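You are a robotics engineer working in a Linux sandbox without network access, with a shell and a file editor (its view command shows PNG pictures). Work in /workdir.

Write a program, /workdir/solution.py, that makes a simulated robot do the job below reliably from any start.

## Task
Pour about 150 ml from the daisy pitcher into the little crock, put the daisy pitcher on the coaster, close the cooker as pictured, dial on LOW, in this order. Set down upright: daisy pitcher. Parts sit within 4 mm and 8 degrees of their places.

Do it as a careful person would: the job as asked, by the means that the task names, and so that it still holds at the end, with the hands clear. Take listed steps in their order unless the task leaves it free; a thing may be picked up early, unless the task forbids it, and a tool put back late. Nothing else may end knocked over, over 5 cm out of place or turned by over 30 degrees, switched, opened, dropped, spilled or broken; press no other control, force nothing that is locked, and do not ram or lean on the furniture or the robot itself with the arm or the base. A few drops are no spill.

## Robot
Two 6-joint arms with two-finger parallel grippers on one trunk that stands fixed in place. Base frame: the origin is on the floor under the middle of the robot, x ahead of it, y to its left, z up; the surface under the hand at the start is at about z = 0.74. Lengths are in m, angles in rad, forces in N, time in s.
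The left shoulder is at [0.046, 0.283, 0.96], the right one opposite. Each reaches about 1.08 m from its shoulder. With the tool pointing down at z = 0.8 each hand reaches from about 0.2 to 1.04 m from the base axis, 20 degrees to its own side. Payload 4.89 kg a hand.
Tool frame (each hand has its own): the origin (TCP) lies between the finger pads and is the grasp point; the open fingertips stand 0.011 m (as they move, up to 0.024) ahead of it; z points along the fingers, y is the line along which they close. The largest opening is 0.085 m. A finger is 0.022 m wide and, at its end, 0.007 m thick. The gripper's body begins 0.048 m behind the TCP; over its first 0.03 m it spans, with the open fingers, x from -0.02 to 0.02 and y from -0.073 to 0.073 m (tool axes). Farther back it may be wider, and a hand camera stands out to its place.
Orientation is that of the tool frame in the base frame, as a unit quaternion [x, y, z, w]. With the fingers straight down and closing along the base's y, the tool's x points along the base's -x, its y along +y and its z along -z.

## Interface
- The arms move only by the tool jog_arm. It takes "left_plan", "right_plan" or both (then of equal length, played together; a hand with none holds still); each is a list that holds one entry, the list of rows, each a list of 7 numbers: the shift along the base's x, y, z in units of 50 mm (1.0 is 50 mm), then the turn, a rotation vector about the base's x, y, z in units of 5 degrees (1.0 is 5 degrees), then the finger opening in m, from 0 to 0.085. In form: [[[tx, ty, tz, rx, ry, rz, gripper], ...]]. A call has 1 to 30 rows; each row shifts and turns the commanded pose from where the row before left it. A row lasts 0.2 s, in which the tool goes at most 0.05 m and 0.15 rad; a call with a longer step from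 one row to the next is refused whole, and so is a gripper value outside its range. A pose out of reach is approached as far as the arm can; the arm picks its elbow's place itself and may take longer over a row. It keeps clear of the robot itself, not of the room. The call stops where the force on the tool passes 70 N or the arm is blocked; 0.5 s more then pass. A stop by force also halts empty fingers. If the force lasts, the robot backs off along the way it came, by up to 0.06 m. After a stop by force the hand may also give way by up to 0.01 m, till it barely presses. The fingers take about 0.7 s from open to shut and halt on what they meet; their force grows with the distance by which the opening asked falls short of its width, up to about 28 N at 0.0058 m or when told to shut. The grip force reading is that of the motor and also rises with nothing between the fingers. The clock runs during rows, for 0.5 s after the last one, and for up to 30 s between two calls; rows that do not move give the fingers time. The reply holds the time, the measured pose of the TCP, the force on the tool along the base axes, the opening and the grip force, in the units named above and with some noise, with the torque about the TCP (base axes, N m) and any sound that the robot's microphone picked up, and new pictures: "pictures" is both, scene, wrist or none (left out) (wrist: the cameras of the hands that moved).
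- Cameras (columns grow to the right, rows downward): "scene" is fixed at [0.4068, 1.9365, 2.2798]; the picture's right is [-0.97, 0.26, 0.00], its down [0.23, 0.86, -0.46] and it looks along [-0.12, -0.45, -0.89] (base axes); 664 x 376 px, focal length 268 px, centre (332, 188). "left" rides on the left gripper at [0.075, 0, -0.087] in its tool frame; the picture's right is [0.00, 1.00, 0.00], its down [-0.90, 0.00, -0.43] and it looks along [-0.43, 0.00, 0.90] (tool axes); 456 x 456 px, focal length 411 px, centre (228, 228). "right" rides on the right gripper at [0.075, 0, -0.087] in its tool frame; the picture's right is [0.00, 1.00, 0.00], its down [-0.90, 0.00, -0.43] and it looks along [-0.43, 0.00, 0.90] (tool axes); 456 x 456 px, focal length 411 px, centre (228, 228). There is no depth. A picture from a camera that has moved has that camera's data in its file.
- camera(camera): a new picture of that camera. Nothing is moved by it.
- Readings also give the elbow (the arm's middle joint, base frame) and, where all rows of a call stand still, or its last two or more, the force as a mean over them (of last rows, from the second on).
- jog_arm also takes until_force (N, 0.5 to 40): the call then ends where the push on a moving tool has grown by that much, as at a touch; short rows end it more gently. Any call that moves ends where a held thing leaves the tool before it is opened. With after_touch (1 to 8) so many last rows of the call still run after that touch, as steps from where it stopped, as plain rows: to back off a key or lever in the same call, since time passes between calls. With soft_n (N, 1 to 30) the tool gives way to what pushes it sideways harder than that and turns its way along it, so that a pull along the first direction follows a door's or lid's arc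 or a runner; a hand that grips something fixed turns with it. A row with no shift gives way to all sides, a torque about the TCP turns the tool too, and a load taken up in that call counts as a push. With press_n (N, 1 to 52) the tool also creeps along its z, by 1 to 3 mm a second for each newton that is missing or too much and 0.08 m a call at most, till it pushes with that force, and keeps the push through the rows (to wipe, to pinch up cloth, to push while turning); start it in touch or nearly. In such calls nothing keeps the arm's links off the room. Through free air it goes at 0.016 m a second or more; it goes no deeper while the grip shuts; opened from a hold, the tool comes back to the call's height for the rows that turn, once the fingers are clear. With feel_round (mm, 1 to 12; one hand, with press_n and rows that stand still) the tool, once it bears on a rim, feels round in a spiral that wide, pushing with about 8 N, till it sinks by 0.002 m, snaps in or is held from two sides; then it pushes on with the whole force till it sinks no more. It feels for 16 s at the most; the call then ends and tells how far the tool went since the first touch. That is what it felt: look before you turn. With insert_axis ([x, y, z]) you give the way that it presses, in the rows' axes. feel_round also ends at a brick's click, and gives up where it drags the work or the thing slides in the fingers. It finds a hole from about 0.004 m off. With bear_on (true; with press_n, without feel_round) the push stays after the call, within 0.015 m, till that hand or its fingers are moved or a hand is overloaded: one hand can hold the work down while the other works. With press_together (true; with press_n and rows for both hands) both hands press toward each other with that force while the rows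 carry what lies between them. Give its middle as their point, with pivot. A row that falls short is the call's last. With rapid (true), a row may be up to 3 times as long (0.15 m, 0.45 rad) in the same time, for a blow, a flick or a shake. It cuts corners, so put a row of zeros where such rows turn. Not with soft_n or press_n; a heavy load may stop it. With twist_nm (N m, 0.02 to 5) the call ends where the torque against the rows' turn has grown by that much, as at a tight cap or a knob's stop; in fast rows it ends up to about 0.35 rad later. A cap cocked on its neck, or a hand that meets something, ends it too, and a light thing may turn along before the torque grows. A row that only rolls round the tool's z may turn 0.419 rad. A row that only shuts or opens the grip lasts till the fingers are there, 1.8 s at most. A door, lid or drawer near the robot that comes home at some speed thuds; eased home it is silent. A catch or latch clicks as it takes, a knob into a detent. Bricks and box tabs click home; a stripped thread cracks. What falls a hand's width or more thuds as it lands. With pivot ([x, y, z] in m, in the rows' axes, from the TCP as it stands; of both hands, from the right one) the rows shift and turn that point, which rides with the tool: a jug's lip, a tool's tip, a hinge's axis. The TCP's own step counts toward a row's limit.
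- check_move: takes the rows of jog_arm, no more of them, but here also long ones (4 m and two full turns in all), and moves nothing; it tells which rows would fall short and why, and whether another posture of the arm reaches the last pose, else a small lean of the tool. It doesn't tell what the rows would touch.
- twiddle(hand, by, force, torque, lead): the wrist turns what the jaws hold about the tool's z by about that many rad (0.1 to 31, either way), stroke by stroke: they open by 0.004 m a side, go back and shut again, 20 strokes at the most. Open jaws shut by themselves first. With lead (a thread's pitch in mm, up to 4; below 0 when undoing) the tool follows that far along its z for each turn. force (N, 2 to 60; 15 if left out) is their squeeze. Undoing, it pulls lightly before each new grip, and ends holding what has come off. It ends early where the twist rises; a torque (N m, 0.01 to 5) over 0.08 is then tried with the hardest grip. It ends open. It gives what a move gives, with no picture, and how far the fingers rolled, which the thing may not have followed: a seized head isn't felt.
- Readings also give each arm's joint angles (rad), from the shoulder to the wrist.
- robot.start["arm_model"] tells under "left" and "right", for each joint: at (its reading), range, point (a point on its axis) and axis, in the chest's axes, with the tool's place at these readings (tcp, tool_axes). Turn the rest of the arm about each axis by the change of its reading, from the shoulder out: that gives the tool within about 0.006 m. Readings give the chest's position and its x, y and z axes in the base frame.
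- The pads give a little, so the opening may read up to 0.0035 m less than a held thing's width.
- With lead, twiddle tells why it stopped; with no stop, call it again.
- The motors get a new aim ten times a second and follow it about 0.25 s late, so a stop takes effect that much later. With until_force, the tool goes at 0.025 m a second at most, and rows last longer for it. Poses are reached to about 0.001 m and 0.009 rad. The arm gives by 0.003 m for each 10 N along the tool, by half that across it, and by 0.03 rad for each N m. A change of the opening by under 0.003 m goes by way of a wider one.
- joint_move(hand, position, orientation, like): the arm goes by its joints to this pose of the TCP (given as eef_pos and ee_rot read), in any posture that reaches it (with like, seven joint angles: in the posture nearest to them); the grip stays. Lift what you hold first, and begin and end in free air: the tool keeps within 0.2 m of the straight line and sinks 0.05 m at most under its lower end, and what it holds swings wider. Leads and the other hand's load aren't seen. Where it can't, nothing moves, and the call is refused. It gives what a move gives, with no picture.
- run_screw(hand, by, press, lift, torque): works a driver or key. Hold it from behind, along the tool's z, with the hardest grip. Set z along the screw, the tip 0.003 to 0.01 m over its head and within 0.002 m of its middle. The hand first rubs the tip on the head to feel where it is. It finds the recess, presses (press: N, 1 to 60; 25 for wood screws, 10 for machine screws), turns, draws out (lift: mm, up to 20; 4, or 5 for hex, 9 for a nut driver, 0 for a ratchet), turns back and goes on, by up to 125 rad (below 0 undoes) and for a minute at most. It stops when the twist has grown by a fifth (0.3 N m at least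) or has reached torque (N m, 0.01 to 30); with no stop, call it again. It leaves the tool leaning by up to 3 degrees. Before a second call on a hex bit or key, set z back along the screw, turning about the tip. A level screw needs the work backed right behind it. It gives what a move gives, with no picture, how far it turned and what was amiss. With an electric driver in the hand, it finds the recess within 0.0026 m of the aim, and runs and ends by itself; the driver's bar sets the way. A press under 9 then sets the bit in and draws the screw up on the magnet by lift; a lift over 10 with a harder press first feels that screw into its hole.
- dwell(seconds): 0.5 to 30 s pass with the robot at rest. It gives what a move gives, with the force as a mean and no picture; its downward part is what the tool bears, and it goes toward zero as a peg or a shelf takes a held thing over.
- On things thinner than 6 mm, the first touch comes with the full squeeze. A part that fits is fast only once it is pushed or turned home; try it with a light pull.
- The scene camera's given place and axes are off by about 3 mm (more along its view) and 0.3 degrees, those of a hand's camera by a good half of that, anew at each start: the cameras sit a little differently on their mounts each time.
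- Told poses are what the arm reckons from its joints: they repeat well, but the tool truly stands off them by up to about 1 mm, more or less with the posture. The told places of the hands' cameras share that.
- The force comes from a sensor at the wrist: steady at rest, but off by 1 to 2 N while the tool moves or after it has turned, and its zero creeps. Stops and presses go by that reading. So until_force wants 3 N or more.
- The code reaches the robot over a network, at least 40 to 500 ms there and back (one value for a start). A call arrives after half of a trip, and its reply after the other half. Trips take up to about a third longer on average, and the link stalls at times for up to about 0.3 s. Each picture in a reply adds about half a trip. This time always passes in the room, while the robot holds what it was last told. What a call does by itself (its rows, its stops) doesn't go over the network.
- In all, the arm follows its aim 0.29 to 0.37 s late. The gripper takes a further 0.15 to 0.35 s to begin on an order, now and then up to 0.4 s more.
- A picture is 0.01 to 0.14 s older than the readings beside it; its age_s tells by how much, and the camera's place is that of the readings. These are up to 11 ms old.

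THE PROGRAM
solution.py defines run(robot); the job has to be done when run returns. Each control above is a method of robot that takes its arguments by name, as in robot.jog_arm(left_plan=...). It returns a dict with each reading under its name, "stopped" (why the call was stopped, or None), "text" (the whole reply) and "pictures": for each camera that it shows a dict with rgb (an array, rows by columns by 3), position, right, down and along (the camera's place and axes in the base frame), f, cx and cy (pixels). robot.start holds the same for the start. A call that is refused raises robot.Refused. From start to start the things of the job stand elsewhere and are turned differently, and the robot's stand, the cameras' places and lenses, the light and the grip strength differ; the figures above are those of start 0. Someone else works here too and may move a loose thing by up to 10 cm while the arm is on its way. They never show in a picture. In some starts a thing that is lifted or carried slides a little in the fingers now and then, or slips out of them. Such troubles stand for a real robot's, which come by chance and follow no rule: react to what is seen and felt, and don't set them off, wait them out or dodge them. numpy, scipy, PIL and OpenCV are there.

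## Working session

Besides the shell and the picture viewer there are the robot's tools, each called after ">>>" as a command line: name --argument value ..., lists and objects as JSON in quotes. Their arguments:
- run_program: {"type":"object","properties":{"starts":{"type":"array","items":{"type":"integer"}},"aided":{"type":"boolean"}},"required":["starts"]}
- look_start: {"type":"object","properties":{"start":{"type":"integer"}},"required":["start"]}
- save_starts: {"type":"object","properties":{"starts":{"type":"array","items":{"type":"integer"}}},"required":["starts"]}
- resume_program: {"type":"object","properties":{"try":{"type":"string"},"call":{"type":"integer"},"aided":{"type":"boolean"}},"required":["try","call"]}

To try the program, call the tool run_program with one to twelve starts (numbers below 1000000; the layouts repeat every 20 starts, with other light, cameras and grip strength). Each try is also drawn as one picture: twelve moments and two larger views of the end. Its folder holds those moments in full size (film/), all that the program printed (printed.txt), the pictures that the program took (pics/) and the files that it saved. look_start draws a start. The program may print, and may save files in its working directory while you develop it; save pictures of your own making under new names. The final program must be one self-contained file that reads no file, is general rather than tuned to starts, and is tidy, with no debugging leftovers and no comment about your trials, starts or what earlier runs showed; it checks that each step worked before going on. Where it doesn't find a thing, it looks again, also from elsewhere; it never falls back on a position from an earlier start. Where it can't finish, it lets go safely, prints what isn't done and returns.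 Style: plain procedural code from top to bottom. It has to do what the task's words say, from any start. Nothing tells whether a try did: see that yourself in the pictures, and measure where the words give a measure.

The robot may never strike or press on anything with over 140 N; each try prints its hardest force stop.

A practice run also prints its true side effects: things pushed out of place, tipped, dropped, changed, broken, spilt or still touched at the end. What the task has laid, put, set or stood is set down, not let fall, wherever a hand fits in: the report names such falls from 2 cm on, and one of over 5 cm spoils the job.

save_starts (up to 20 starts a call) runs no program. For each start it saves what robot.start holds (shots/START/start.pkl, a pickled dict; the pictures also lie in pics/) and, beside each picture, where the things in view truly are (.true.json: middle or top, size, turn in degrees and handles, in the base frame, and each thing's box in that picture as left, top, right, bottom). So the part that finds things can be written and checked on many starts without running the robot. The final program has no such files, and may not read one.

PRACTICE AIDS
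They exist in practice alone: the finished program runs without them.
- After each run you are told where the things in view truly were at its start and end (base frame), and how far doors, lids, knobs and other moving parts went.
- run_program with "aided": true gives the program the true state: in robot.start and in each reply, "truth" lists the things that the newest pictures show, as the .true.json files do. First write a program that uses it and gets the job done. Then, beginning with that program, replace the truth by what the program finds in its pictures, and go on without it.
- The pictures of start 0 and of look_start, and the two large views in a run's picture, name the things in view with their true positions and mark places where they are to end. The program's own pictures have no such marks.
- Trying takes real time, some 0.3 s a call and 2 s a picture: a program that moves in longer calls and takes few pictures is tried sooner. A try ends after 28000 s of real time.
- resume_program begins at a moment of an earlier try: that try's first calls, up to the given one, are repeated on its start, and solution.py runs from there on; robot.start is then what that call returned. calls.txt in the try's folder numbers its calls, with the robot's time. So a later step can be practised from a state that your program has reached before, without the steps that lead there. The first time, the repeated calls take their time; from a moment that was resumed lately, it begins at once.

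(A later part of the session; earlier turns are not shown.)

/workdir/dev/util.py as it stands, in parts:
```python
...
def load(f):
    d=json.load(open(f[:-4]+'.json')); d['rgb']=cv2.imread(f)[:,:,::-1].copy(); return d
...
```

```bash
cd /workdir; md5sum solution.py solution_025.py runs/026_start218/solution.py; python3 - <<'E'
import glob,json,numpy as np
from PIL import Image, ImageDraw
C={'025_start200':(0.717,0.102),'026_start214':(0.646,0.032),'026_start201':(0.647,-0.111),'026_start213':(0.646,-0.11)}
W=380
im=Image.new('RGB',(4*W,3*W))
for c,(r,xy) in enumerate(C.items()):
    fs=sorted(f for f in glob.glob(f'runs/{r}/pics/*.png') if 'scene' not in f)
    top=[]
    for f in fs:
        j=json.load(open(f[:-4]+'.json'))
        j=j.get('camera',j) if isinstance(j.get('camera',None),dict) else j
        p=np.array(j['position'])
        if int(f.split('/')[-1][:3])>70 and np.hypot(*(p[:2]-xy))<0.08 and p[2]>1.09: top.append(f)
    for k,f in enumerate([top[0],top[1],fs[-1]]):
        p=Image.open(f).convert('RGB').resize((W,W))
        ImageDraw.Draw(p).text((4,4),r+' '+f.split('/')[-1],fill=(0,255,0))
        im.paste(p,(c*W,k*W))
im.save('view/a.png')
E
```

```text
5311c2d9da9f8282f3c2c39d74397e19  solution.py
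5311c2d9da9f8282f3c2c39d74397e19  solution_025.py
5311c2d9da9f8282f3c2c39d74397e19  runs/026_start218/solution.py
```

View /workdir/view/a.png

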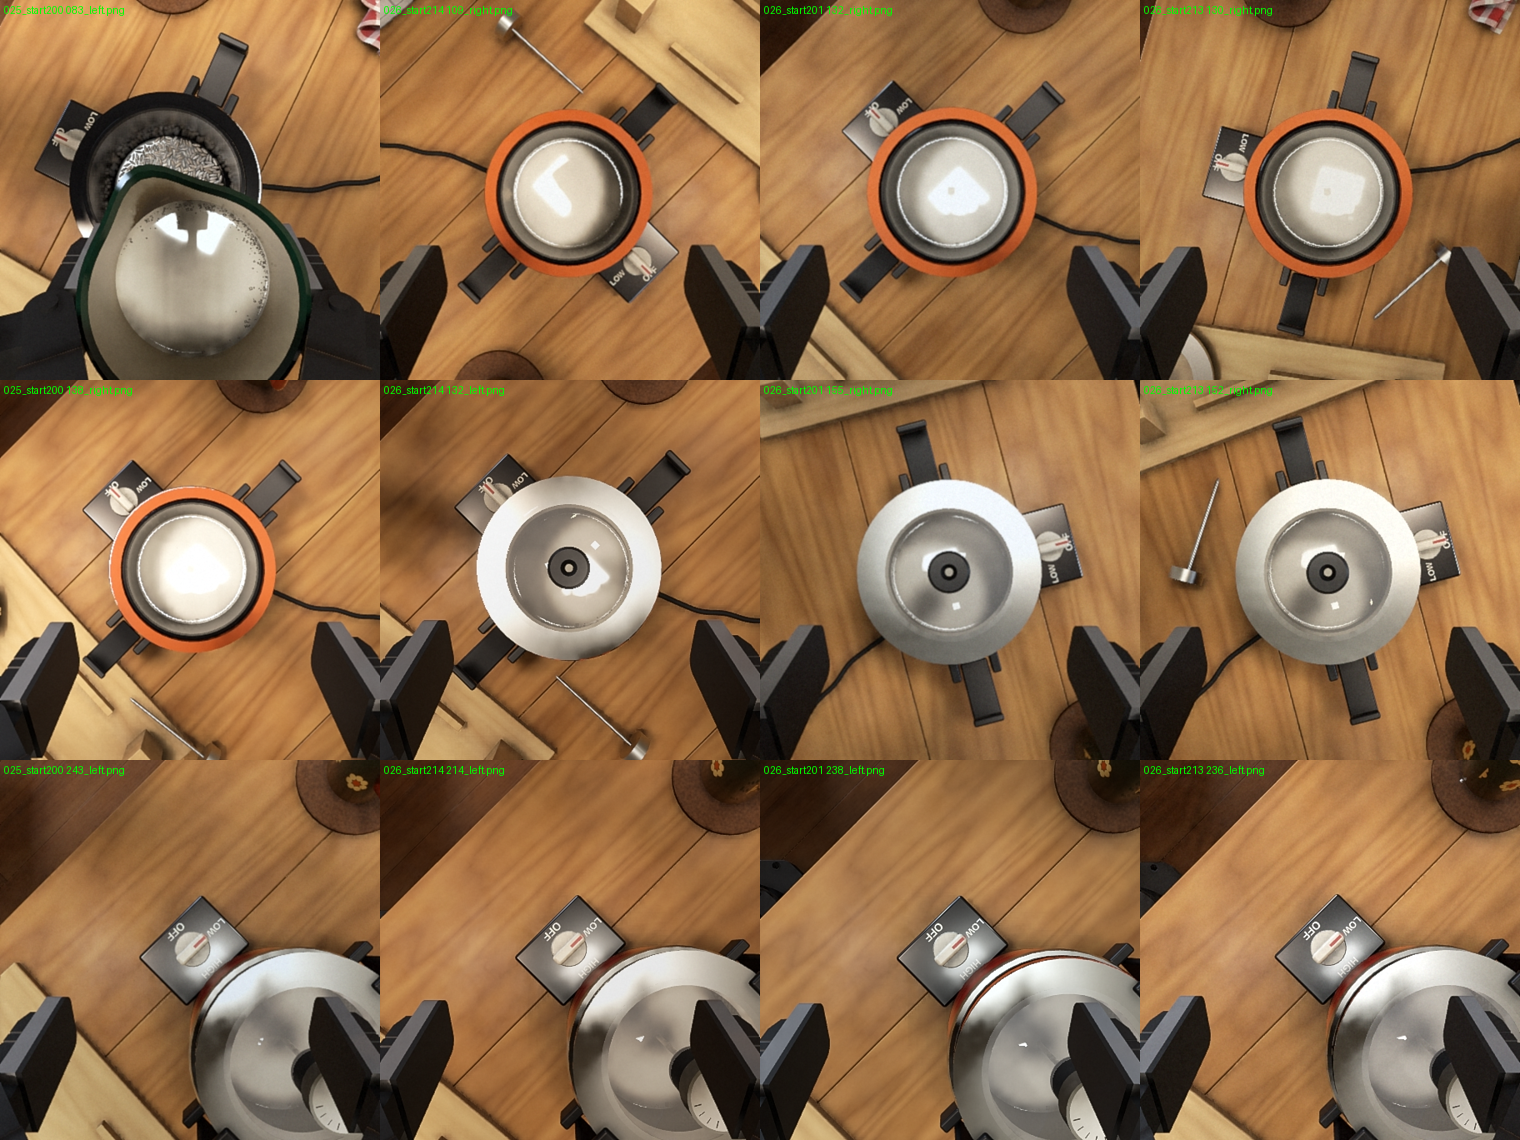

